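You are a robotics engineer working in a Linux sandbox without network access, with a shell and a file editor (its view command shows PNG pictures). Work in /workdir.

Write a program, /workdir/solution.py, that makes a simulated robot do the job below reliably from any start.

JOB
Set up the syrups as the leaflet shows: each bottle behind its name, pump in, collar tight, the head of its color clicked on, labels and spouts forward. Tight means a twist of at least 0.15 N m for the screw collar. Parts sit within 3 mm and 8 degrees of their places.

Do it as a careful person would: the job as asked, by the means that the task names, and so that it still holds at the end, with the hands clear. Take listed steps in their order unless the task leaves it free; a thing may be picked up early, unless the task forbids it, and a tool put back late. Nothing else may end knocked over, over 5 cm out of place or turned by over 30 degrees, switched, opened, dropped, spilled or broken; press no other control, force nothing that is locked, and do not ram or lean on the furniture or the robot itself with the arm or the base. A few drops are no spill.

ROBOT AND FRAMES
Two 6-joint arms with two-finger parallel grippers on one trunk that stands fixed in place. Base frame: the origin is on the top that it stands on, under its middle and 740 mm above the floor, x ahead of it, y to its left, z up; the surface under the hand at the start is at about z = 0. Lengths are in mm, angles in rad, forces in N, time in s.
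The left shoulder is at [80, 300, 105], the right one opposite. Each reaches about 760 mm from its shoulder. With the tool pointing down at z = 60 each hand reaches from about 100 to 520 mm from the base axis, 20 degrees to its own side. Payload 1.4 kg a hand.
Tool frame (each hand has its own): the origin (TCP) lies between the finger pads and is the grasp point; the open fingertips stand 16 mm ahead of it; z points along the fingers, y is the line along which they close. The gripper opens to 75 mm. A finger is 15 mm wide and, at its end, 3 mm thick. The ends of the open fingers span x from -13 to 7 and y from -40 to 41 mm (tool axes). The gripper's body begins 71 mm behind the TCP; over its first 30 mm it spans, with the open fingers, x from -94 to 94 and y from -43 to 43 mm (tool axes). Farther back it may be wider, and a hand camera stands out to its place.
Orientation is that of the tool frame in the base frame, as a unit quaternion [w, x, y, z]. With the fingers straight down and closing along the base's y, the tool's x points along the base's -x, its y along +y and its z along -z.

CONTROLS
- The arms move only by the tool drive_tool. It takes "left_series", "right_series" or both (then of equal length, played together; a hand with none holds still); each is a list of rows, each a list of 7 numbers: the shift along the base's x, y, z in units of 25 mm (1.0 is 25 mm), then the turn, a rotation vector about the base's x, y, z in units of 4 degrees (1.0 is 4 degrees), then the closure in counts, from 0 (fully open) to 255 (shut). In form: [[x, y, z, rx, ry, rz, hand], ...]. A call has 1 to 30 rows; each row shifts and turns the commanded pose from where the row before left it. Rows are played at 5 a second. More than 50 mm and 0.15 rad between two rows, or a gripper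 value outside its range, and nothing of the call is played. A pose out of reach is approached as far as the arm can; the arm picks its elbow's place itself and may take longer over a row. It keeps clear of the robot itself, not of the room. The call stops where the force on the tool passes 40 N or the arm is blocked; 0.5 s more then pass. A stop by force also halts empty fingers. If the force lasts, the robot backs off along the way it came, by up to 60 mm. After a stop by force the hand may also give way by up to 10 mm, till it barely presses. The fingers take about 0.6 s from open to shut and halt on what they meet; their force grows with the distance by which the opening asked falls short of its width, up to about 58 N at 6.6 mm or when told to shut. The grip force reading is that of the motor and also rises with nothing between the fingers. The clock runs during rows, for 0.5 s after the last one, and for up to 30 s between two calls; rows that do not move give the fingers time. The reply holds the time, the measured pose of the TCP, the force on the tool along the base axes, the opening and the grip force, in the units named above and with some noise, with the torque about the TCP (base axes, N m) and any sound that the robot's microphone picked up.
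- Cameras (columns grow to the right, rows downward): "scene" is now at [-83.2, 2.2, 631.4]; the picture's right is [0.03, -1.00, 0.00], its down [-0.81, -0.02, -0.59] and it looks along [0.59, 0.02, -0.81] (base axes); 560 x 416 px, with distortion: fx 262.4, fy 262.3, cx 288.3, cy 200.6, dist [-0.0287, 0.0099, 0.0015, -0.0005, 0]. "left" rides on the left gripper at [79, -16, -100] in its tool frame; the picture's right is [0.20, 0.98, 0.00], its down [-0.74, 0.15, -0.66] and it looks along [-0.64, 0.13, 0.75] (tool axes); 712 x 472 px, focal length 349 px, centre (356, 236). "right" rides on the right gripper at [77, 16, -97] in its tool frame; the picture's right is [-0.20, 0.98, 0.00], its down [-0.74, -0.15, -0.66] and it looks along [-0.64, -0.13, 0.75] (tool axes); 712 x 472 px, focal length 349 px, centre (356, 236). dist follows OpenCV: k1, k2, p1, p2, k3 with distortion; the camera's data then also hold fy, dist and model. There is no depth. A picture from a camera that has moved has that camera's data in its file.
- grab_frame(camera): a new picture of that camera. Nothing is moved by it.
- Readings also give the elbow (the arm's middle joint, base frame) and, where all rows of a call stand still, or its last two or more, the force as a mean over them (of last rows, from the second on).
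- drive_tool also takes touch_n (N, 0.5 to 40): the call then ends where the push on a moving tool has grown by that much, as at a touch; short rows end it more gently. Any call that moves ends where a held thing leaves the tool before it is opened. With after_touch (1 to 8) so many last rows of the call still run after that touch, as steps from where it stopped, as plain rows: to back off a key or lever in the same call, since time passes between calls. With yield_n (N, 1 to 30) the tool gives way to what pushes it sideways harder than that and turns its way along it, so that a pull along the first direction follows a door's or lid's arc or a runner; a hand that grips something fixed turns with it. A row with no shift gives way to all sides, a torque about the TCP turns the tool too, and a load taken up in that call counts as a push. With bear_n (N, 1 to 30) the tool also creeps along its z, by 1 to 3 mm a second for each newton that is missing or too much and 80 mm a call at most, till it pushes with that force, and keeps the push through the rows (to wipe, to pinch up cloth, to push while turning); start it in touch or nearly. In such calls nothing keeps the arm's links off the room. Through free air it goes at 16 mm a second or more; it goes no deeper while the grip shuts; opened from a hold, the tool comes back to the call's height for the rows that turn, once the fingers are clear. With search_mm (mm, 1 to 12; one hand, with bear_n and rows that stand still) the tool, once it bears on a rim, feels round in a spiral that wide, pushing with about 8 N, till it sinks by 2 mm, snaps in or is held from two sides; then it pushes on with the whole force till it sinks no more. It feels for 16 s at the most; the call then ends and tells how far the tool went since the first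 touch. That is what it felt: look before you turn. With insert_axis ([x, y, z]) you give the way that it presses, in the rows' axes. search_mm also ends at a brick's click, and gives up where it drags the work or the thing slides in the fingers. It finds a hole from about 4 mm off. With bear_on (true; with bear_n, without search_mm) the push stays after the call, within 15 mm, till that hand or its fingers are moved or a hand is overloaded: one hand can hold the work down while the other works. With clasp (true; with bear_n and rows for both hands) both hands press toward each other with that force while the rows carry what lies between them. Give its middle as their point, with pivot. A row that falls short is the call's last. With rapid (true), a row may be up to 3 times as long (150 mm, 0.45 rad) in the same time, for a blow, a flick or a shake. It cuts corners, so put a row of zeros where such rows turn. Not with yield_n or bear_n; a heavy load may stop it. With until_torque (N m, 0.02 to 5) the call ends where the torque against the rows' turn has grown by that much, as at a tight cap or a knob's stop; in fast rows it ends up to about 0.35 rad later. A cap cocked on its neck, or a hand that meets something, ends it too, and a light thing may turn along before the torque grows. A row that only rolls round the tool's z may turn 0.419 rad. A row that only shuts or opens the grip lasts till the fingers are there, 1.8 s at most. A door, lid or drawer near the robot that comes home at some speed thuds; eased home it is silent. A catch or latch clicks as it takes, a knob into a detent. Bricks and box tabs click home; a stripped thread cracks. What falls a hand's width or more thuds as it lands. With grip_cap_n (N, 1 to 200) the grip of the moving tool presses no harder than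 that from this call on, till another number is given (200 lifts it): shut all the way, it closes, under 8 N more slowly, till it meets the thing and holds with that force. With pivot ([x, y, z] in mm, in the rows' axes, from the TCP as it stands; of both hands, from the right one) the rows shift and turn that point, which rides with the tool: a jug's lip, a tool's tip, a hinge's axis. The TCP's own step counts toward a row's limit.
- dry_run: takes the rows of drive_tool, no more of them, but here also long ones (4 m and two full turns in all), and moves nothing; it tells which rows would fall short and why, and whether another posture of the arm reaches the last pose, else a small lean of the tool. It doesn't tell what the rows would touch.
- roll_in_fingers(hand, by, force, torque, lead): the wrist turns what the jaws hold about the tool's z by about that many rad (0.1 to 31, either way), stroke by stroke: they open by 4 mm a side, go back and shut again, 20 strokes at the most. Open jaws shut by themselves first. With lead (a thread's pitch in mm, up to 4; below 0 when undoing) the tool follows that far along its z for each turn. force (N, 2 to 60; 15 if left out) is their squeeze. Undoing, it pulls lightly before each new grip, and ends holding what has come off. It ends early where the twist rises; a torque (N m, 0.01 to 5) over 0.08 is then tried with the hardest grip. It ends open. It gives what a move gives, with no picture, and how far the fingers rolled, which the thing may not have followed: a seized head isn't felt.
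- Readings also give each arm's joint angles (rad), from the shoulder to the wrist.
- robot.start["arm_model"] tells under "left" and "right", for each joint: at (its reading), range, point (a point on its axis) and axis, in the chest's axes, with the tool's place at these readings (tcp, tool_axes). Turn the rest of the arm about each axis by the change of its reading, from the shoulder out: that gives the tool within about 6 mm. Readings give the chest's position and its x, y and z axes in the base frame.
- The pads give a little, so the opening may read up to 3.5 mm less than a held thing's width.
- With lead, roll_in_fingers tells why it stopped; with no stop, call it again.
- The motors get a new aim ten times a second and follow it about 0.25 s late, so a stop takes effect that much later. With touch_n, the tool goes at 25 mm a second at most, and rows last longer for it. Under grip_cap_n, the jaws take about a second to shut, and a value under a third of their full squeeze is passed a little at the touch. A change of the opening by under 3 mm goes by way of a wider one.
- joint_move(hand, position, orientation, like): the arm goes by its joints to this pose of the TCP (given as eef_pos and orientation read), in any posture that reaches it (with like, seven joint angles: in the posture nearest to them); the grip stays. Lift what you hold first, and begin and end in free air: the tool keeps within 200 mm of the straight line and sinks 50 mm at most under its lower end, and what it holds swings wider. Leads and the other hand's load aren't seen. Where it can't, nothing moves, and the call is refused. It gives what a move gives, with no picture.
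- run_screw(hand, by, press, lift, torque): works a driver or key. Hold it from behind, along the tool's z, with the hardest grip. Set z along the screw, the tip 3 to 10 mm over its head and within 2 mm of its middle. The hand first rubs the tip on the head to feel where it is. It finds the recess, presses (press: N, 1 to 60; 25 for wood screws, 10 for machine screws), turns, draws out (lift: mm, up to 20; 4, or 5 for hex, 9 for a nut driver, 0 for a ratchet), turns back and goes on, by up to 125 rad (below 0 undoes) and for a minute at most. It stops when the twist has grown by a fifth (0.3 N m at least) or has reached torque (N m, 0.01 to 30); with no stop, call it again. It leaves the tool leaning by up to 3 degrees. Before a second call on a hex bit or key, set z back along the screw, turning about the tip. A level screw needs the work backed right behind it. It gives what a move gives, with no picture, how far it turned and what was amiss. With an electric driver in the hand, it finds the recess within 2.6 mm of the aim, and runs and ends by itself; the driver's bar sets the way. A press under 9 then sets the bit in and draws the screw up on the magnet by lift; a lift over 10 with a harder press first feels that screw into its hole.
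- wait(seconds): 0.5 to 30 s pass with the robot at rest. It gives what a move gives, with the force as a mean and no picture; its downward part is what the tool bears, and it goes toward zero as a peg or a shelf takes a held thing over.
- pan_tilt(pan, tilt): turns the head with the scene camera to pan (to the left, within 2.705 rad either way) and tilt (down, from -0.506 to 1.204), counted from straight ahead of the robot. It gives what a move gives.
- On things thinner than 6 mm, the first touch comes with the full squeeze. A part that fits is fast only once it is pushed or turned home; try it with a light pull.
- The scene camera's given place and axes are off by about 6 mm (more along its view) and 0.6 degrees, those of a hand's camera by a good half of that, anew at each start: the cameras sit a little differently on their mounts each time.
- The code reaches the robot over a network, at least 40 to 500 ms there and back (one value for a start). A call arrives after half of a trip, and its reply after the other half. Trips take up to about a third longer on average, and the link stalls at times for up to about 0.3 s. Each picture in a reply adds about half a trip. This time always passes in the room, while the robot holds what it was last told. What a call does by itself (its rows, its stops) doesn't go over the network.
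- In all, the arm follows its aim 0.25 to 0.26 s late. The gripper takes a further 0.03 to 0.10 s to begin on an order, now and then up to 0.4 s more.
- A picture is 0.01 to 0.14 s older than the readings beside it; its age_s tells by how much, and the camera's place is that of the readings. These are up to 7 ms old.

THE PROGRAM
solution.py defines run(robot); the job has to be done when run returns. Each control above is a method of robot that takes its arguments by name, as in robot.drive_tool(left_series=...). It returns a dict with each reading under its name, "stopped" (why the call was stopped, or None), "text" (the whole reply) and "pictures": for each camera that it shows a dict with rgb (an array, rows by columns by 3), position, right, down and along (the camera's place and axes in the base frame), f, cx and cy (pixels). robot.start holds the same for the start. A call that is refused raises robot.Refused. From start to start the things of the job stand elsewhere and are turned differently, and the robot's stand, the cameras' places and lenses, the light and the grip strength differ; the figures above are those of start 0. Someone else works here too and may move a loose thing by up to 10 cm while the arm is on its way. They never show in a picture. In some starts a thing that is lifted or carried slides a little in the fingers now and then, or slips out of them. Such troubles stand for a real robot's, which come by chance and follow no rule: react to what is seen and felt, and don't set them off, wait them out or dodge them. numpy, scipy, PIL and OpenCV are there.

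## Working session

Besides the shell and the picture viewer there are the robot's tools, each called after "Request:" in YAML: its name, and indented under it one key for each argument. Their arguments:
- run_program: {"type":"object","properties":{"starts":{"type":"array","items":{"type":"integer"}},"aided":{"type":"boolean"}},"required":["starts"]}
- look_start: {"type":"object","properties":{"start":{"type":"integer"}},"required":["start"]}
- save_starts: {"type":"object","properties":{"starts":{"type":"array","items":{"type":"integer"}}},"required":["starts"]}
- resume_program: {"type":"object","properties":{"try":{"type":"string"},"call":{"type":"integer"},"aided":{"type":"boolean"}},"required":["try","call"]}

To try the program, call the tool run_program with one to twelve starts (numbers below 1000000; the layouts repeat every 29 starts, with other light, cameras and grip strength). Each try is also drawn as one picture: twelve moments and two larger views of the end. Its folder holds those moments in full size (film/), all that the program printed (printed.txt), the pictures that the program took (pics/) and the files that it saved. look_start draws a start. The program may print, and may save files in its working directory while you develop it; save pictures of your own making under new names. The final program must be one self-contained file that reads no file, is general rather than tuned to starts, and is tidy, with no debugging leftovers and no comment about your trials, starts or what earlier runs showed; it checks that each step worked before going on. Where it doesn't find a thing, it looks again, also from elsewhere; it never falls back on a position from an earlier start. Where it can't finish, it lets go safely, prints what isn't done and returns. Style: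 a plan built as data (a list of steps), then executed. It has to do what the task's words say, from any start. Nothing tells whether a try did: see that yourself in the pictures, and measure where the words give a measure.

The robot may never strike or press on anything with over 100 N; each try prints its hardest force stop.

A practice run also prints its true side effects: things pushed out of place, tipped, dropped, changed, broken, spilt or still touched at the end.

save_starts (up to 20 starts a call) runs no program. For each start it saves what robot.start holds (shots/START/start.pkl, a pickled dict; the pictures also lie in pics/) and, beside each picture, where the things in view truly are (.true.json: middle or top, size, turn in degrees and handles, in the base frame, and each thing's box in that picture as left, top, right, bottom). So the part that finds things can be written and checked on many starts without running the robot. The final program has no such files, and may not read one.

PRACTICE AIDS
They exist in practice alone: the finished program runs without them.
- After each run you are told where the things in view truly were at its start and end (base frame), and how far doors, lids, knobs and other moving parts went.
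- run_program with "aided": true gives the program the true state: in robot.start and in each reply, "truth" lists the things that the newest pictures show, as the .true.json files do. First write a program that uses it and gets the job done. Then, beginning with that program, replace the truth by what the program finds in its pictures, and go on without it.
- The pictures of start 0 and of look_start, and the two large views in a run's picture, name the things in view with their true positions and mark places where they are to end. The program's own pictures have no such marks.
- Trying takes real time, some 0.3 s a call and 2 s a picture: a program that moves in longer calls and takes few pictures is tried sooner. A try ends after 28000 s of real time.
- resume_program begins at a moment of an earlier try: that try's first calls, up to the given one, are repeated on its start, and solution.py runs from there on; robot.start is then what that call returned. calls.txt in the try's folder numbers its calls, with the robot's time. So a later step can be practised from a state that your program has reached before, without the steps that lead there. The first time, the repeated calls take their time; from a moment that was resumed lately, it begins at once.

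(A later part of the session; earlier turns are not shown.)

View /workdir/tmp/a.png

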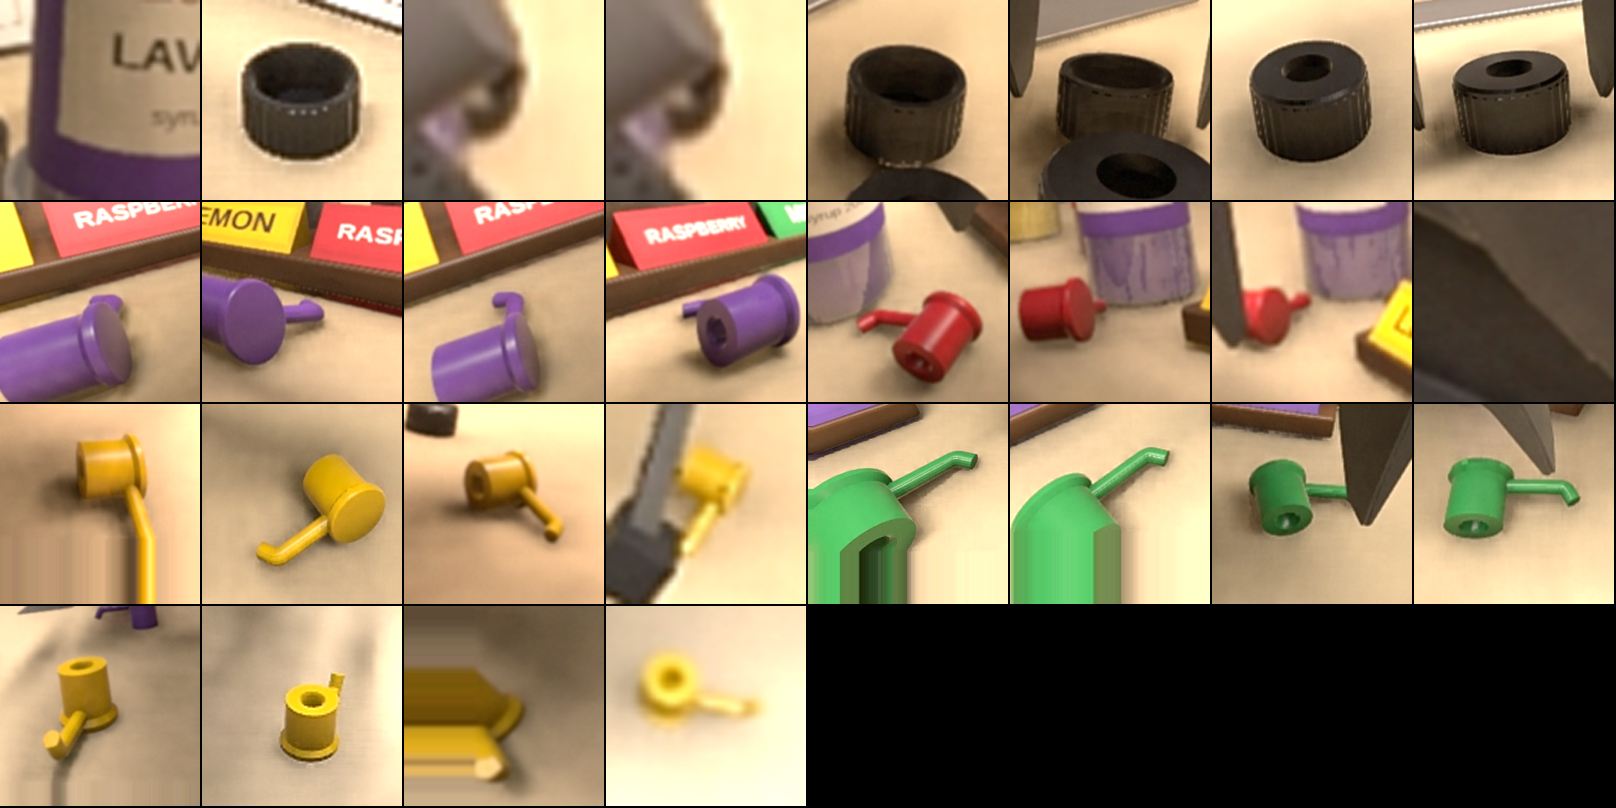

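```bash
cd /workdir; wc -l src/*.py; cat src/80_job.py
```

```text
   208 src/10_base.py
   271 src/20_view.py
   124 src/30_shapes.py
   229 src/40_calib.py
   228 src/45_space.py
   174 src/50_arm.py
   248 src/55_things.py
   349 src/60_world.py
   493 src/70_handling.py
   298 src/80_job.py
  2622 total
# ----------------------------------------------------------------- the job

ROUGHLY, CLOSELY, WELL_ENOUGH = 12 * DEG, 3 * DEG, 5 * DEG     # how far a front may be off
TRIES = 5


def racked(world, flavour, *parts):
    """The bottle of a flavour, provided that it stands in its cup and has the parts named."""
    bottle = world.the("bottle", flavour)
    if bottle.host is not world.the("rack"):
        raise Failure(f"the {bottle} is not in its cup")
    for kind in parts:
        if not world.part_of(bottle, kind):
            raise Failure(f"the {bottle} has no {kind}")
    return bottle


def read_front(world, thing, bottle, low, high):
    """Look at a bottle between two heights, from ever other sides, until a thing's front is plain.

    Gives how far that is from facing forward, and the views."""
    empty_hands(world)
    views, front, expected = [], bottle.host.pose.yaw, thing.pose.yaw
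    marks = column_marks(bottle.pose.p, low, high, BOTTLE_RADIUS)
    for count, angle in enumerate((38, 60, 15)):
        for arm in world.arms:
            if count:
                world.park(world.other(arm))
            if world.aim_camera(arm, marks, world.with_riders(bottle), [front - arm.side * angle * DEG]):
                views.append(world.look(arm))
        confirm(world, bottle, views[-2:])
        doubt, off = world.find_front(thing, views), wrap(thing.pose.yaw - front)
        surprising = not count and abs(wrap(thing.pose.yaw - expected)) > 30 * DEG
        if doubt < 6 * DEG + 0.4 * abs(off) and not surprising:
            return off, views
    raise Failure(f"the front of the {thing} does not show")


def height_over_seat(world, part, views):
    """How much higher on its bottle a part shows than it should."""
    bottle = part.host
    seen = world.sighted([part], views, (2, 2, 4, 0, 0, 4))
    if seen is None:
        raise Missing(part)
    below = world.part_of(bottle, "collar") if part.kind == "head" else bottle
    base = world.sighted([below], views, (2, 2, 1.5, 0, 0, 0)) or below.pose
    return (seen.p - part.pose.p)[2] - (base.p - below.pose.p)[2]


def add_part(world, bottle, kind, flavour=""):
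    if not world.part_of(bottle, kind):
        loose = [thing for thing in world.every(kind)
                 if thing.flavour == flavour and thing.host not in world.every("bottle")]
        if not loose:
            raise Failure(f"no {kind} was found for the {bottle}")
        bring(world, loose, seat_site(bottle, kind))
        height_over_seat(world, world.part_of(bottle, kind), [world.look(arm) for arm in world.arms])


def move_away(world, thing, suits):
    takes = grasp_strains(world, thing, thing.site)
    arm, hold, spot = stopover(world, thing, takes, np.zeros(takes.shape), suits)
    take(world, arm, thing, hold)
    put(world, arm, thing, suited_site(world, arm, thing, spot) or suited_site(world, arm, thing, spot, True) or spot)


def free_cornered_parts(world):
    """Move into the open what would be hard to get at once the rack is full."""
    rack, later = world.the("rack"), copy(world)
    later.things = [thing for thing in world.things if thing.kind not in ("bottle", "pump")]
    later.fixed = world.fixed + [block.placed(cup_site(rack, slot).pose) for slot in range(4)
                                 for block in BLOCKS["bottle"] + [drum(COLLAR_RADIUS, 0, HEAD_SEAT)]]

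    def grasps(thing, site):
        return np.isfinite(grasp_strains(later, thing, site)).sum()

    empty_hands(world)
    for thing in world.every("collar") + world.every("head"):
        if grasps(thing, thing.site) < 4:
            move_away(world, thing, lambda site: norm(site.pose.p - rack.pose.p) > 260 and grasps(thing, site) > 40)


def stand_bottle(world, flavour):
    bottle, rack = world.the("bottle", flavour), world.the("rack")
    cup = cup_site(rack, rack.names.index(flavour))
    if bottle.host is not rack or norm(bottle.pose.p - cup.pose.p) > 20:
        bring(world, [bottle], cup)
    confirm(world, bottle, [world.look(arm) for arm in world.arms])


def turn_bottle(world, bottle, angle):
    turned = turn(world, world.part_of(bottle, "collar") or bottle, angle)
    bottle.pose = bottle.pose.swung(turned, bottle.pose.p)


def face_label(world, flavour, limit):
    bottle = racked(world, flavour)
    for count in range(6):
        off, _ = read_front(world, bottle, bottle, 60, 110)
        if abs(off) < max(limit, WELL_ENOUGH * (count > 2)):
            return
        turn_bottle(world, bottle, -off)
    raise Failure("the label does not come to face forward")


def insert_pump(world, flavour):
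    add_part(world, racked(world, flavour), "pump")


def slip_on_collar(world, flavour):
    add_part(world, racked(world, flavour, "pump"), "collar")


def room_to_twist(world, bottle, collar):
    """Move the small parts away that keep a hand from holding the bottle well. Gives the plan for the twist."""
    for count in range(5):
        plan = plan_twist(world, collar, -12)
        if plan and (plan[2] < -25 * DEG or count > 2):
            return plan
        loose = [thing for thing in world.things if thing.host is None and thing.kind in ("head", "collar")]
        ideal = plan_twist(world, collar, -12, loose)
        if ideal is None:
            break
        if plan and plan[2] <= ideal[2]:
            return plan
        swept = np.vstack([world.other(ideal[0]).spheres(pose) for pose in visit(ideal[3])])

        def distance(place):
            return sphere_distance(place.pose([(0, 0, 15), (-30, 0, 15)]), swept).min()

        move_away(world, min(loose, key=distance), lambda site: distance(site) > 110)
    raise Failure(f"the hands cannot both get at the {bottle}")


def tighten_collar(world, flavour):
    bottle = racked(world, flavour, "collar")
    collar = world.part_of(bottle, "collar")
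    empty_hands(world)
    world.review()
    twist_on_bottle(world, bottle, room_to_twist(world, bottle, collar), partial(screw_down, collar))
    collar.local, bottle.sealed = standing(0, 0, COLLAR_TIGHT), True
    if height_over_seat(world, collar, [world.look(each) for each in world.arms]) > 3:
        raise Failure("the collar stopped short of its seat")


def click_on_head(world, flavour):
    bottle = racked(world, flavour, "collar")
    if not bottle.sealed:
        raise Failure(f"the collar of the {bottle} is not tight")
    add_part(world, bottle, "head", flavour)


def press_again(world, head):
    strains = grasp_strains(world, head, head.site, lifted=False)
    cost, a, hold = best_transfer("head", strains, strains)
    if cost == np.inf:
        raise Failure(f"no hand can press the {head} down")
    arm = world.arms[a]
    close_on(world, arm, head, hold)
    press_home(arm, arm.pose, arm.link.snaps)
    arm.line(arm.pose, 4)
    let_go(arm, GRIPS["head"].width)


def face_spout(world, flavour):
    """Bring the spout in line with the label, and both to the front."""
    bottle = racked(world, flavour, "collar", "head")
    head = world.part_of(bottle, "head")
    for _ in range(6):
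        label, _ = read_front(world, bottle, bottle, 60, 110)
        spout, views = read_front(world, head, bottle, 165, 235)
        apart = wrap(label - spout)
        if height_over_seat(world, head, views) > 2.5:
            press_again(world, head)
        elif max(abs(label), abs(spout)) < WELL_ENOUGH:
            return
        elif abs(apart) < 1.4 * WELL_ENOUGH:
            turn_bottle(world, bottle, apart / 2 - label)
        elif plan := plan_twist(world, head, steps_for(apart)):
            twist_on_bottle(world, bottle, plan, partial(swivel, head, apart))
        else:
            head.pose = head.pose.swung(turn(world, head, apart / 2 - label), head.pose.p)
    raise Failure("the head does not come to sit right")


@dataclass
class Step:
    stage: int          # the steps of one stage may be taken in any order
    text: str
    action: callable
    tries: int = 0
    needed: bool = True


STAGES = (("stand the {} bottle behind its name", stand_bottle),
          ("turn the {} label forward", partial(face_label, limit=ROUGHLY)),
          ("put a pump into the {} bottle", insert_pump),
          ("slip a collar over the {} pump", slip_on_collar),
          ("screw the {} collar tight", tighten_collar),
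          ("bring the {} label back to the front", partial(face_label, limit=CLOSELY)),
          ("click the {} head on", click_on_head),
          ("see that the {} spout and label face forward", face_spout))


def make_plan():
    return [Step(0, "move cornered parts into the open", free_cornered_parts, needed=False)] + [
        Step(stage, text.format(flavour), partial(action, flavour=flavour))
        for stage, (text, action) in enumerate(STAGES, 1) for flavour in reversed(FLAVOURS)]


def draw_back(world, arm):
    """Take a hand off what it may touch: upward if it holds something, else back along its fingers."""
    space, held = world.space(arm), world.part_of(arm)
    way, options = UP if held else -arm.pose.R[:, 2], []
    for distance in range(0, 160 if held else 70, 10):
        pose = arm.pose.shifted(distance * way)
        options.append((space.strain([pose], -99, 0) + 0.005 * distance, pose))
        if options[-1][0] > (np.inf if held else 2 * options[0][0] + 1):
            break
    best = min(options, key=lambda option: option[0])
    if best is not options[0]:
        arm.line(best[1], 10)


def recover(world, trouble):
    """After a failed step: open the empty hands, draw both back, and find what has gone missing."""
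    missing = [trouble.thing] if isinstance(trouble, Missing) else []
    world.link.call("wait", seconds=1.0)
    for arm in world.arms:
        held = world.part_of(arm)
        if held and arm.opening < 3:
            held.hand_to(None)
            held.pose = standing(*held.pose.p, held.pose.yaw)
            missing.append(held)
        if not world.part_of(arm):
            arm.model.load = 0.0
            if arm.closure == 255:
                arm.open(np.clip(arm.opening + 18, 45, FULL_OPENING))
    for arm in sorted(world.arms, key=lambda arm: -arm.pose.p[2]):
        attempt(draw_back, world, arm)
    for thing in missing:
        world.hunt(thing)


def execute(world, plan):
    """Take the steps in turn, a failed one again later in its stage. Gives those left undone."""
    undone = []
    while plan:
        step = plan.pop(0)
        step.tries += 1
        trouble = attempt(step.action, world)
        if trouble is None:
            print(f"Done: {step.text}.")
            continue
        print(f"Could not {step.text}: {trouble}.")
        mishap = attempt(recover, world, trouble)
        if mishap:
            print(f"Could not recover: {mishap}.")
        if step.tries == TRIES:
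            undone.append(step)
        else:
            holding = any(world.part_of(arm) for arm in world.arms)
            plan.insert(0 if holding else sum(later.stage == step.stage for later in plan), step)
    return undone


def lay_down(world, arm):
    """Lower what a hand still holds onto free table, and let go of it."""
    thing = world.part_of(arm)
    for spot in free_spots(world, thing)[:40]:
        site = suited_site(world, arm, thing, spot, any_yaw=True)
        if site and world.fly(arm, site.pose.shifted(30 * UP) @ thing.local.inverse()):
            lower(arm, thing, site.pose)
            thing.hand_to(None)
            return let_go(arm, GRIPS[thing.kind].width)
    raise Failure(f"there is no place to leave the {thing}")


def clear_hands(world):
    for arm in sorted(world.arms, key=lambda arm: world.part_of(arm) is None):
        for way_out in (set_aside, lay_down):
            trouble = world.part_of(arm) and attempt(way_out, world, arm)
            if trouble:
                attempt(recover, world, trouble)
        attempt(world.park, arm)


def run(robot):
    world, plan = World(robot), make_plan()
    trouble = attempt(world.survey)
    if trouble:
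        print(f"Could not survey the table: {trouble}.")
    undone = [step for step in (plan if trouble else execute(world, plan)) if step.needed]
    clear_hands(world)
    for step in undone:
        print(f"Not done: {step.text}.")
    if not undone:
        print("All four syrups are set up.")
```

```bash
cd /workdir; cat src/70_handling.py
```

```text
# --------------------------------------------------------- choosing grasps

@dataclass(frozen=True)
class Grip:
    height: float       # of the TCP over the thing's foot
    width: float        # what the fingers read when they hold it
    tilts: range        # degrees
    depth: float        # how far the thing sinks into or over its host
    touch: float        # the push (N) at which it counts as having landed
    watched: tuple      # the heights over the table that have to be in sight as it goes in


GRIPS = {"bottle": Grip(142, 26.0, range(12, 72, 7), 28, 3.5, (40, 160)),
         "pump": Grip(146, 12.5, range(42, 80, 6), 126, 2.0, (85, 260)),
         "collar": Grip(22, 34.0, range(-9, 50, 8), 51, 2.5, (110, 245)),
         "head": Grip(22, 24.0, range(-9, 50, 8), 12, 2.5, (165, 250))}
HEADINGS = wrap(np.arange(0, 360, 10) * DEG)
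FINGER_GAP, APPROACH, HOVER, OVERSHOOT = 23.0, 55.0, 10.0, 14.0
GRIP_FORCE = 45.0
STEM_SLIP = 23.0


def free_height(thing, host):
    """How high over its place a thing is free to move sideways."""
    return HOVER + (GRIPS[thing.kind].depth if host else 12)


def grasp(kind, heading, tilt):
    """A tool pose in a thing's frame that has the thing in the middle of the pads."""
    return tool_pose(GRIPS[kind].height * UP - 3 * np.cos(tilt * DEG) * toward(heading), heading, tilt * DEG)


def visit(tool, rise=0.0):
    """The poses that a hand passes as it comes to a grasp along its fingers and lifts from there."""
    lifts = np.linspace(rise + OVERSHOOT, 0, int(rise / 45) + 2)[:-1] if rise else ()
    return [tool] + [tool.shifted(z * UP) for z in lifts] + [backed(tool, d) for d in (APPROACH, APPROACH / 2)]


def grasp_strains(world, thing, site, lifted=True):
    """How hard it is to take or leave a thing at a site, by arm, tilt and heading."""
    grip = GRIPS[thing.kind]
    solids = world.solids([thing], thing.blocks(site.pose))
    strains = np.full((2, len(grip.tilts), len(HEADINGS)), np.inf)
    for a, arm in enumerate(world.arms):
        space = world.workspace(arm, solids, grip.width + FINGER_GAP)
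        for (t, tilt), (h, heading) in itertools.product(enumerate(grip.tilts), enumerate(HEADINGS)):
            across_spout = abs(np.sin(heading)) * (thing.kind == "head")
            if across_spout < 0.7:
                poses = visit(site.pose @ grasp(thing.kind, heading, tilt), lifted * free_height(thing, site.host))
                strains[a, t, h] = space.strain(poses) + abs(tilt - 15) / 100 + 0.3 * across_spout
        strains[a] += ramp(-arm.side * site.pose.p[1], 0, 300)
    return strains


def turn_cost(kind, angle):
    """What it costs to leave a thing turned by an angle from how it should stand."""
    off = abs(wrap(angle))
    return np.where(off < 0.01, 0, {"head": np.inf, "bottle": 0.5 + 0.3 * off}.get(kind, 0))


def best_transfer(kind, takes, leaves):
    """The cost of the best grasp that suits two sites, and its arm, tilt and heading."""
    costs = takes[..., None] + leaves[..., None, :] + turn_cost(kind, HEADINGS - HEADINGS[:, None])
    a, t, h, _ = np.unravel_index(costs.argmin(), costs.shape)
    return costs.min(), a, grasp(kind, HEADINGS[h], GRIPS[kind].tilts[t])


def free_spots(world, thing):
    """Roomy sites on the table, those first that are near the thing and easy to reach."""
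    grid = np.mgrid[130:470:40, -480:481:40, 0:1].reshape(3, -1).T.astype(float)
    solids = world.solids([thing])
    room = np.minimum(solids.distance(grid + (0, 0, 10)), solids.distance(grid + (-25, 0, 10)))
    reach = np.min([abs(norm((grid - arm.model.base)[:, :2]) - 330) for arm in world.arms], 0)
    cost = 0.25 * norm(grid - thing.pose.p) + reach - 2 * np.minimum(room, 70)
    return [Site(None, standing(*grid[k])) for k in np.argsort(cost) if room[k] > 45]


def stopover(world, thing, takes, leaves, suits=lambda site: True):
    """A spot on the table from which a thing can be taken to its site, and the grasp to get it there."""
    options = []
    for spot in itertools.islice(filter(suits, free_spots(world, thing)), 30):
        there = grasp_strains(world, thing, spot)
        cost, a, hold = best_transfer(thing.kind, takes, there)
        cost += best_transfer(thing.kind, there, leaves)[0]
        if cost < np.inf:
            options.append((cost, world.arms[a], hold, spot))
            if len(options) == 3:
                break
    if not options:
        raise Failure(f"no grasp takes the {thing} to its place")
    return min(options, key=lambda option: option[0])[1:]


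def suited_site(world, arm, thing, site, any_yaw=False):
    """The site, turned as is best for the thing as the hand now holds it; or None."""
    space, options = world.workspace(arm, world.solids([thing]), GRIPS[thing.kind].width + FINGER_GAP), []
    for angle in HEADINGS:
        turned = site.turned(angle)
        cost = 0.1 * abs(angle) if any_yaw else turn_cost(thing.kind, angle)
        if cost < np.inf:
            tool = turned.pose @ thing.local.inverse()
            options.append((cost + space.strain(visit(tool, free_height(thing, site.host)), -2, DEG), turned))
    cost, best = min(options, key=lambda option: option[0])
    return best if cost < np.inf else None


# ------------------------------------------------------- taking and leaving

def holds(arm, thing):
    return abs(arm.opening - GRIPS[thing.kind].width) < 5.5


def confirm(world, thing, views):
    """A thing's pose as some fresh views show it. Fails if anything has been moved."""
    if any([world.take_stock(view) for view in views]):
        raise Failure("things have been moved")
    base = thing.host if thing.host and thing.kind != "bottle" else thing
    group, before = world.with_riders(base), base.pose
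    seen = world.sighted(group, views)
    if seen is None or norm(seen.p - before.p) > 10:
        raise Missing(base)
    pose = seen @ before.inverse() @ thing.pose
    if base.host is None:
        base.pose = standing(*seen.p[:2], 0, seen.yaw)
    return pose


def come_near(world, arm, tool, opening, rise=0.0):
    world.make_room(arm, visit(tool, rise))
    arm.open(opening)
    world.travel(arm, backed(tool, APPROACH))


def close_on(world, arm, thing, hold, rise=0.0):
    """Shut the fingers on a thing, looking before each move. Gives its pose in the tool frame."""
    grip = GRIPS[thing.kind]
    come_near(world, arm, thing.pose @ hold, grip.width + FINGER_GAP, rise)
    for tolerance in (1.5, 1.0):
        seen = confirm(world, thing, [world.look(arm)])
        arm.settle(seen @ hold, tolerance, step=12)
    held = arm.pose.inverse() @ seen
    arm.shut(GRIP_FORCE)
    if not holds(arm, thing):
        let_go(arm, grip.width)
        raise Missing(thing)
    return held.shifted(held(grip.height * UP) * (0, -1, 0))


def allow_for_slip(arm, thing):
    """A pump that slips may be caught again by its thin stem. It then hangs lower, so lift it."""
    if thing.kind == "pump" and arm.opening < 9.5 and norm(thing.local(GRIPS["pump"].height * UP)) < 12:
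        thing.pose = thing.pose.shifted(-STEM_SLIP * UP)
        arm.shift(STEM_SLIP * UP, 12)


def take(world, arm, thing, hold):
    rise = free_height(thing, thing.host)
    thing.site, thing.balked = Site(arm, close_on(world, arm, thing, hold, rise)), False
    arm.model.load = 0.3 * (thing.kind == "bottle")
    arm.shift((rise + OVERSHOOT) * UP, 12)
    allow_for_slip(arm, thing)


def let_go(arm, width):
    arm.open(width + FINGER_GAP)
    arm.line(backed(arm.aim, APPROACH), 12)


def measure_hold(world, arm, thing, views):
    """Find how the thing now sits in the fingers, where it may have slid or swung."""
    frame = standing(*arm.pose.p, bearing(arm.pose.R[:, 1]) - np.pi / 2)
    solids, inner, fits = world.solids([thing]), frame.inverse() @ thing.pose, []
    long = GRIPS[thing.kind].height > 100
    for slide, swing in itertools.product((0, -6, 5), (0, 3, -3, 7, -7, 12, -12) if long else (0, 10, -10)):
        guess = frame @ Pose(slide * UP, rot_y(swing * DEG)) @ inner
        spread = (2.5, 1.2, 2.5, 0.7, 2.0, 5 * thing.has_corners)
        fit = fit_shape(thing.shape, guess, spread, views, (8, 5, 3, 2), solids.hide, frame)
        fits.append((fit.worth * (1 - 0.005 * abs(slide) - 0.005 * abs(swing)), fit.pose))
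    pose = max(fits, key=lambda entry: entry[0])[1]
    if presence(thing.shape, pose, views, solids)[0] > 0.2:
        thing.pose = pose


def measure_site(world, site, views):
    """The site's pose in the same views as the held thing, so that their errors cancel."""
    parts = [world.part_of(site.host, kind) for kind in ("collar", "pump")]
    group = [part for part in parts + [site.host] if part][:2]
    if site.host.kind != "bottle":
        group = world.with_riders(site.host)
    seen = world.sighted(group, views, (2.5, 2.5, 1.5, 0.2, 0.2, 1), (7, 5, 3, 2))
    if seen is None and site.host.kind == "bottle":
        raise Missing(group[0])
    if seen is None:
        if world.review():
            raise Failure("things have been moved")
        return site.pose
    return standing(*(seen @ group[0].pose.inverse() @ site.pose).p, site.pose.yaw)


def line_up(world, arm, thing, site):
    """Bring the held thing straight over its site by both hands' cameras. Gives the pose to lower it to."""
    goal, rise = site.pose, free_height(thing, site.host)
    for extra in (10, 0, 0, 0):
        allow_for_slip(arm, thing)
        arm.settle(goal.shifted((rise + extra) * UP) @ thing.local.inverse(), 1.5 + extra / 4, thing.local.p,
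                   height_tolerance=4)
        views = [world.look(each) for each in world.arms]
        if any([world.take_stock(view) for view in views]):
            raise Failure("things have been moved")
        measure_hold(world, arm, thing, views)
        if site.host:
            goal = measure_site(world, site, views)
        if not extra and norm((goal.p - thing.pose.p)[:2]) < 3 and thing.pose.lean < 3 * DEG:
            break
    arm.settle(goal.shifted(rise * UP) @ thing.local.inverse(), 1.0, thing.local.p, height_tolerance=4)
    return goal


def steer(arm, tool, step):
    """Make one step, and take back part of any drift off the tool pose's upright line."""
    arm.play([arm.aim.nudged(step + arm.pose.gap_to(tool) * (0.6, 0.6, 0, 0.5, 0.5, 0.5))])


def lower(arm, thing, goal):
    """Lower the held thing until it lands. Gives how high over the goal that was."""
    tool, lags, shaken = goal @ thing.local.inverse(), [], 0
    while True:
        height = thing.pose.p[2] - goal.p[2]
        lags.append(arm.pose.p[2] - arm.aim.p[2])
        pressed = lags[-1] - np.percentile(lags, 35)
        if height < -8 or len(lags) > 70:
            return height
        if pressed < max(3.5, -GRIPS[thing.kind].touch * arm.give()[2]):
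            steer(arm, tool, vec(0, 0, -7 if 58 < height < 118 else -3.5 if height > 5 else -2, 0, 0, 0))
        elif height < 3 + 4 * (thing.kind == "head") or shaken == 2:
            return height
        else:
            shaken += 1
            aim = arm.aim
            arm.play([aim.shifted(2 * shaken * toward(a)) for a in np.arange(9) * np.pi / 4] + [aim] * 2)


def press_home(arm, tool, snaps):
    """Press ever harder, straight down, until one more snap has been heard."""
    for _ in range(14):
        if arm.link.snaps > snaps:
            break
        steer(arm, tool, 1.5 * arm.give())
    return arm.link.snaps > snaps


def column_marks(point, low, high, radius=16):
    return np.array([point * (1, 1, 0) + z * UP + radius * toward(a)
                     for z in np.linspace(low, high, 6) for a in np.arange(4) * np.pi / 2])


def put(world, arm, thing, site):
    """Take the held thing to a site, set it there under the other hand's eye, and let go."""
    grip, rise, helper = GRIPS[thing.kind], free_height(thing, site.host), world.other(arm)
    tool = site.pose @ thing.local.inverse()
    in_rack = site.host and site.host.kind != "stand"
    top = site.pose.p[2] + rise
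    marks = column_marks(site.pose.p, *(grip.watched if in_rack else (top - 20, top + 0.7 * grip.height)))
    sideways = [bearing(side * tool.R[:, 1]) for side in (1, -1)]
    subjects = [thing] + (world.with_riders(site.host) if in_rack and thing.kind != "bottle" else [site.host])
    swept = np.vstack([arm.spheres(pose) for pose in visit(tool, rise)])
    crossing = arm.side * (arm.pose.p - site.pose.p)[1] < -CROSSING
    posted = not crossing and world.aim_camera(helper, marks, subjects, sideways, swept)
    if world.take_stock(world.look(helper)) if posted else world.review():
        raise Failure("things have been moved")
    post = helper.aimed
    world.travel(arm, tool.shifted((rise + OVERSHOOT) * UP))
    if not posted or helper.aimed is not post:
        if not world.aim_camera(helper, marks, subjects, sideways, swept):
            world.make_room(arm, visit(tool, rise))
    for count in range(3):
        goal, snaps = line_up(world, arm, thing, site), arm.link.snaps
        height = lower(arm, thing, goal)
        if in_rack and thing.kind == "head":
            seated = height < 8.5 and press_home(arm, goal @ thing.local.inverse(), snaps)
        else:
            seated = -7 < height < (4 if site.host else 4 + 8 * count)
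        if seated:
            break
        arm.line(arm.pose, 4)
        arm.line(goal.shifted(rise * UP) @ thing.local.inverse(), 8)
    else:
        thing.balked = True
        raise Failure(f"the {thing} did not go into its place")
    arm.line(arm.pose.shifted(-UP), 4)
    thing.hand_to(site.host)
    thing.pose, arm.model.load = standing(*site.pose.p, thing.pose.yaw), 0.0
    let_go(arm, grip.width)


def set_aside(world, arm):
    """Leave what a hand holds in a safe place: a pump in the stand, anything else on the table."""
    thing = world.part_of(arm)
    sites = free_spots(world, thing)[:40]
    if thing.kind == "pump":
        sites = [site for site in world.seats_for(thing) if site.host.kind == "stand"]
    for site in sites:
        site = suited_site(world, arm, thing, site, any_yaw=True)
        if site:
            return put(world, arm, thing, site)
    raise Failure(f"there is no place to leave the {thing}")


def empty_hands(world):
    for arm in world.arms:
        if world.part_of(arm):
            set_aside(world, arm)


def bring(world, things, site):
    """Bring the handiest of some like things to a site, by way of the table if one grasp won't do."""
    for _ in range(3):
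        for held in things:
            suited = held.host in world.arms and not held.balked and suited_site(world, held.host, held, site)
            if suited:
                return put(world, held.host, held, suited)
        empty_hands(world)
        world.review()
        if things[0].kind == "head" and things[0].moved:
            world.find_front(things[0], world.look_round(things[0]))
        leaves = grasp_strains(world, things[0], site)
        options = []
        for thing in things:
            takes = grasp_strains(world, thing, thing.site)
            options.append((*best_transfer(thing.kind, takes, leaves), thing, takes))
        cost, a, hold, thing, takes = min(options, key=lambda option: (option[0], option[4].min()))
        if cost < np.inf:
            take(world, world.arms[a], thing, hold)
        elif thing.kind == "pump" or takes.min() + leaves.min() == np.inf:
            break
        else:
            arm, hold, spot = stopover(world, thing, takes, leaves)
            take(world, arm, thing, hold)
            put(world, arm, thing, suited_site(world, arm, thing, spot) or spot)
    raise Failure(f"no hand can bring the {things[0]} to its place")


# ----------------------------------------------------------------- turning

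FREE_THREAD, WHOLE_THREAD = 660 * DEG, 1250 * DEG     # a collar turns at least and at most so far
SPIN_GRIP, TWIST_GRIP, TIGHT_TWIST = 22.0, 35.0, 0.28
HOLD_OPENING, HOLD_APPROACH, TWIST_OPENING = 68.0, 42.0, 49.0
TWIST_DEPTH = 3.5       # how much deeper than for lifting a collar is gripped, as it will sink


def steps_for(angle):
    return int(np.sign(angle) * min(np.ceil(abs(angle) / (10 * DEG)), 14))


def best_sweep(strains, steps, worth, wanted=1):
    """In strains by (..., heading): the cheapest run of headings, each step of it being worth something.

    Gives its cost, the index of its first heading, and its signed number of steps."""
    worst, best = strains, (np.inf, None, 0)
    for count in range(1, abs(steps) + 1):
        signed = count * np.sign(steps)
        worst = np.maximum(worst, np.roll(strains, -signed, -1))
        cost = worst.min() - worth * count + 3 * max(wanted - count, 0)
        if cost < best[0]:
            best = cost, np.unravel_index(worst.argmin(), worst.shape), signed
    return best


def swing(arm, goal, axis, opening=None, **options):
    """Turn the hand about an upright line to a goal, after setting its fingers to an opening."""
    aim = arm.aim
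    angle = wrap(bearing(goal.R[:, 1]) - bearing(aim.R[:, 1]))
    rest = aim.gap_to(goal.swung(-angle, axis))
    rows = paced([aim.nudged(t * rest).swung(t * angle, axis) for t in np.linspace(0, 1, 21)], 12)
    pause = 2 * (opening is not None and arm.set_opening(opening))
    arm.play([aim] * pause + rows + rows[-1:], **options)


def turn(world, thing, angle):
    """Turn a thing where it stands, as far toward an angle as one grasp allows. Gives how far."""
    strains = grasp_strains(world, thing, thing.site, lifted=False)
    cost, index, steps = best_sweep(strains, steps_for(angle), 0.25)
    if cost == np.inf:
        raise Failure(f"no hand can turn the {thing}")
    arm, grip = world.arms[index[0]], GRIPS[thing.kind]
    close_on(world, arm, thing, grasp(thing.kind, HEADINGS[index[2]], grip.tilts[index[1]]))
    start, axis = arm.pose, thing.pose.p
    angle = np.clip(angle, -abs(steps) * 10 * DEG, abs(steps) * 10 * DEG)
    world.make_room(arm, [pose for t in (0.3, 0.6, 1) for pose in visit(start.swung(t * angle, axis))], 15)
    swing(arm, arm.aim.swung(angle, axis), axis)
    arm.settle(start.swung(angle, axis), 2.0, tries=2)
    let_go(arm, grip.width)
    return angle


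def plan_twist(world, part, steps, without=()):
    """How one hand can hold a bottle while the other turns a part on it, by so many steps of ten degrees.

    Gives the turning arm, its first grasp, the angle of a stroke, and the other hand's pose; or None."""
    bottle = part.host
    tilts, solids, front = GRIPS[part.kind].tilts, world.solids(without), bottle.host.pose.yaw
    site = Site(bottle, standing(0, 0, COLLAR_LOOSE - TWIST_DEPTH)) if part.kind == "collar" else part.site
    strains = grasp_strains(world, part, site, lifted=False)
    best, least = None, np.inf
    for a, arm in enumerate(world.arms):
        holder = world.other(arm)
        space = world.workspace(holder, solids, HOLD_OPENING)
        grasps = {(t, h): site.pose @ grasp(part.kind, HEADINGS[h], tilts[t])
                  for t, h in np.argwhere(strains[a] < np.inf)}
        bodies = {index: np.vstack([arm.spheres(pose, TWIST_OPENING) for pose in visit(tool)[:2]])
                  for index, tool in grasps.items()}
        for heading, tilt, height in itertools.product(range(-96, 97, 8), (76, 83, 90, 95), (86, 101, 111)):
            hold = tool_pose(bottle.pose(height * UP), front + heading * DEG, tilt * DEG)
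            hold = backed(hold, 2)
            strain = space.strain([hold, backed(hold, HOLD_APPROACH), backed(hold, HOLD_APPROACH / 2)])
            if strain == np.inf:
                continue
            spheres, beside = holder.spheres(hold, 54), strains[a].copy()
            for index, body in bodies.items():
                gap = arm_gaps(body, spheres).min()
                beside[index] += 4 * np.exp(-gap / 6) if gap > 9 else np.inf
            cost, index, stroke = best_sweep(beside, steps, 0.2, 3)
            if cost + strain < least:
                best, least = (arm, grasps[index], stroke * 10 * DEG, hold), cost + strain
    return best


def twist_on_bottle(world, bottle, plan, work):
    """Hold a bottle with one hand while the other does some work from its first grasp."""
    arm, first, stroke, hold = plan
    holder, planned = world.other(arm), bottle.pose.p
    world.make_room(holder, [hold])
    holder.open(HOLD_OPENING)
    world.travel(holder, backed(hold, HOLD_APPROACH))
    holder.settle(hold.shifted(confirm(world, bottle, [world.look(holder)]).p - planned), 1.2, step=10)
    if abs(holder.shut(GRIP_FORCE) - 2 * BOTTLE_RADIUS) > 6:
        raise Missing(bottle)
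    arm.open(TWIST_OPENING)
    world.travel(arm, backed(first, APPROACH), False)
    seen = world.sighted(world.with_riders(bottle), [world.look(each) for each in world.arms]) or bottle.pose
    first = first.shifted(np.clip(seen.p - planned, -6, 6) * (1, 1, 0))
    arm.settle(first, 1.5, step=12)
    work(arm, first, stroke)
    arm.line(backed(arm.aim, APPROACH), 12)
    world.make_room(holder, [backed(hold, HOLD_APPROACH)], 10)
    holder.open(HOLD_OPENING)
    holder.line(backed(holder.aim, HOLD_APPROACH), 12)


def swivel(head, angle, arm, first, stroke):
    """Turn a head on its stem, as far toward an angle as one stroke goes."""
    angle, axis = np.clip(angle, -abs(stroke), abs(stroke)), head.pose.p
    arm.shut(SPIN_GRIP)
    if not holds(arm, head):
        raise Missing(head)
    swing(arm, arm.aim.swung(angle, axis), axis)
    arm.settle(first.swung(angle, axis), 3.0, tries=1)
    arm.open(TWIST_OPENING)
    head.pose = head.pose.swung(angle, axis)


def screw_down(collar, arm, first, stroke):
    """Spin a collar down in whole strokes, then in short steps until it takes a firm twist from two grips."""
    axis, lead, idle = collar.pose.p, arm.aim.p - arm.pose.p, []

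    def twist(angle, force):
        swing(arm, first.swung(angle, axis).shifted(lead / 2), axis, 0, grip_cap_n=force)
        if not holds(arm, collar):
            raise Missing(collar)
        idle.append(arm.read("ft_torque")[2])
        return idle[-1] - np.clip(np.median(idle), 0.05, 0.2) > TIGHT_TWIST

    firm = False
    while collar.screwed < WHOLE_THREAD:
        was_firm, angle = firm, 0.0
        steps = [stroke] if collar.screwed - stroke < FREE_THREAD and not firm else (
            [-5 * DEG] * 5 if firm else [stroke / round(stroke / (-11 * DEG))] * round(stroke / (-11 * DEG)))
        for step in steps:
            angle, collar.screwed = angle + step, collar.screwed - step
            firm = twist(angle, SPIN_GRIP if step == stroke else TWIST_GRIP)
            if firm:
                break
        swing(arm, first.shifted(lead), axis, TWIST_OPENING)
        if firm and was_firm:
            return
        miss = first.p - arm.pose.p
        lead = np.clip(lead + 0.5 * miss, -6, 6)
        if norm(miss) > 3.5:
            arm.line(first.shifted(lead))
    collar.screwed = FREE_THREAD
    raise Failure("the collar turns without getting tight")
```

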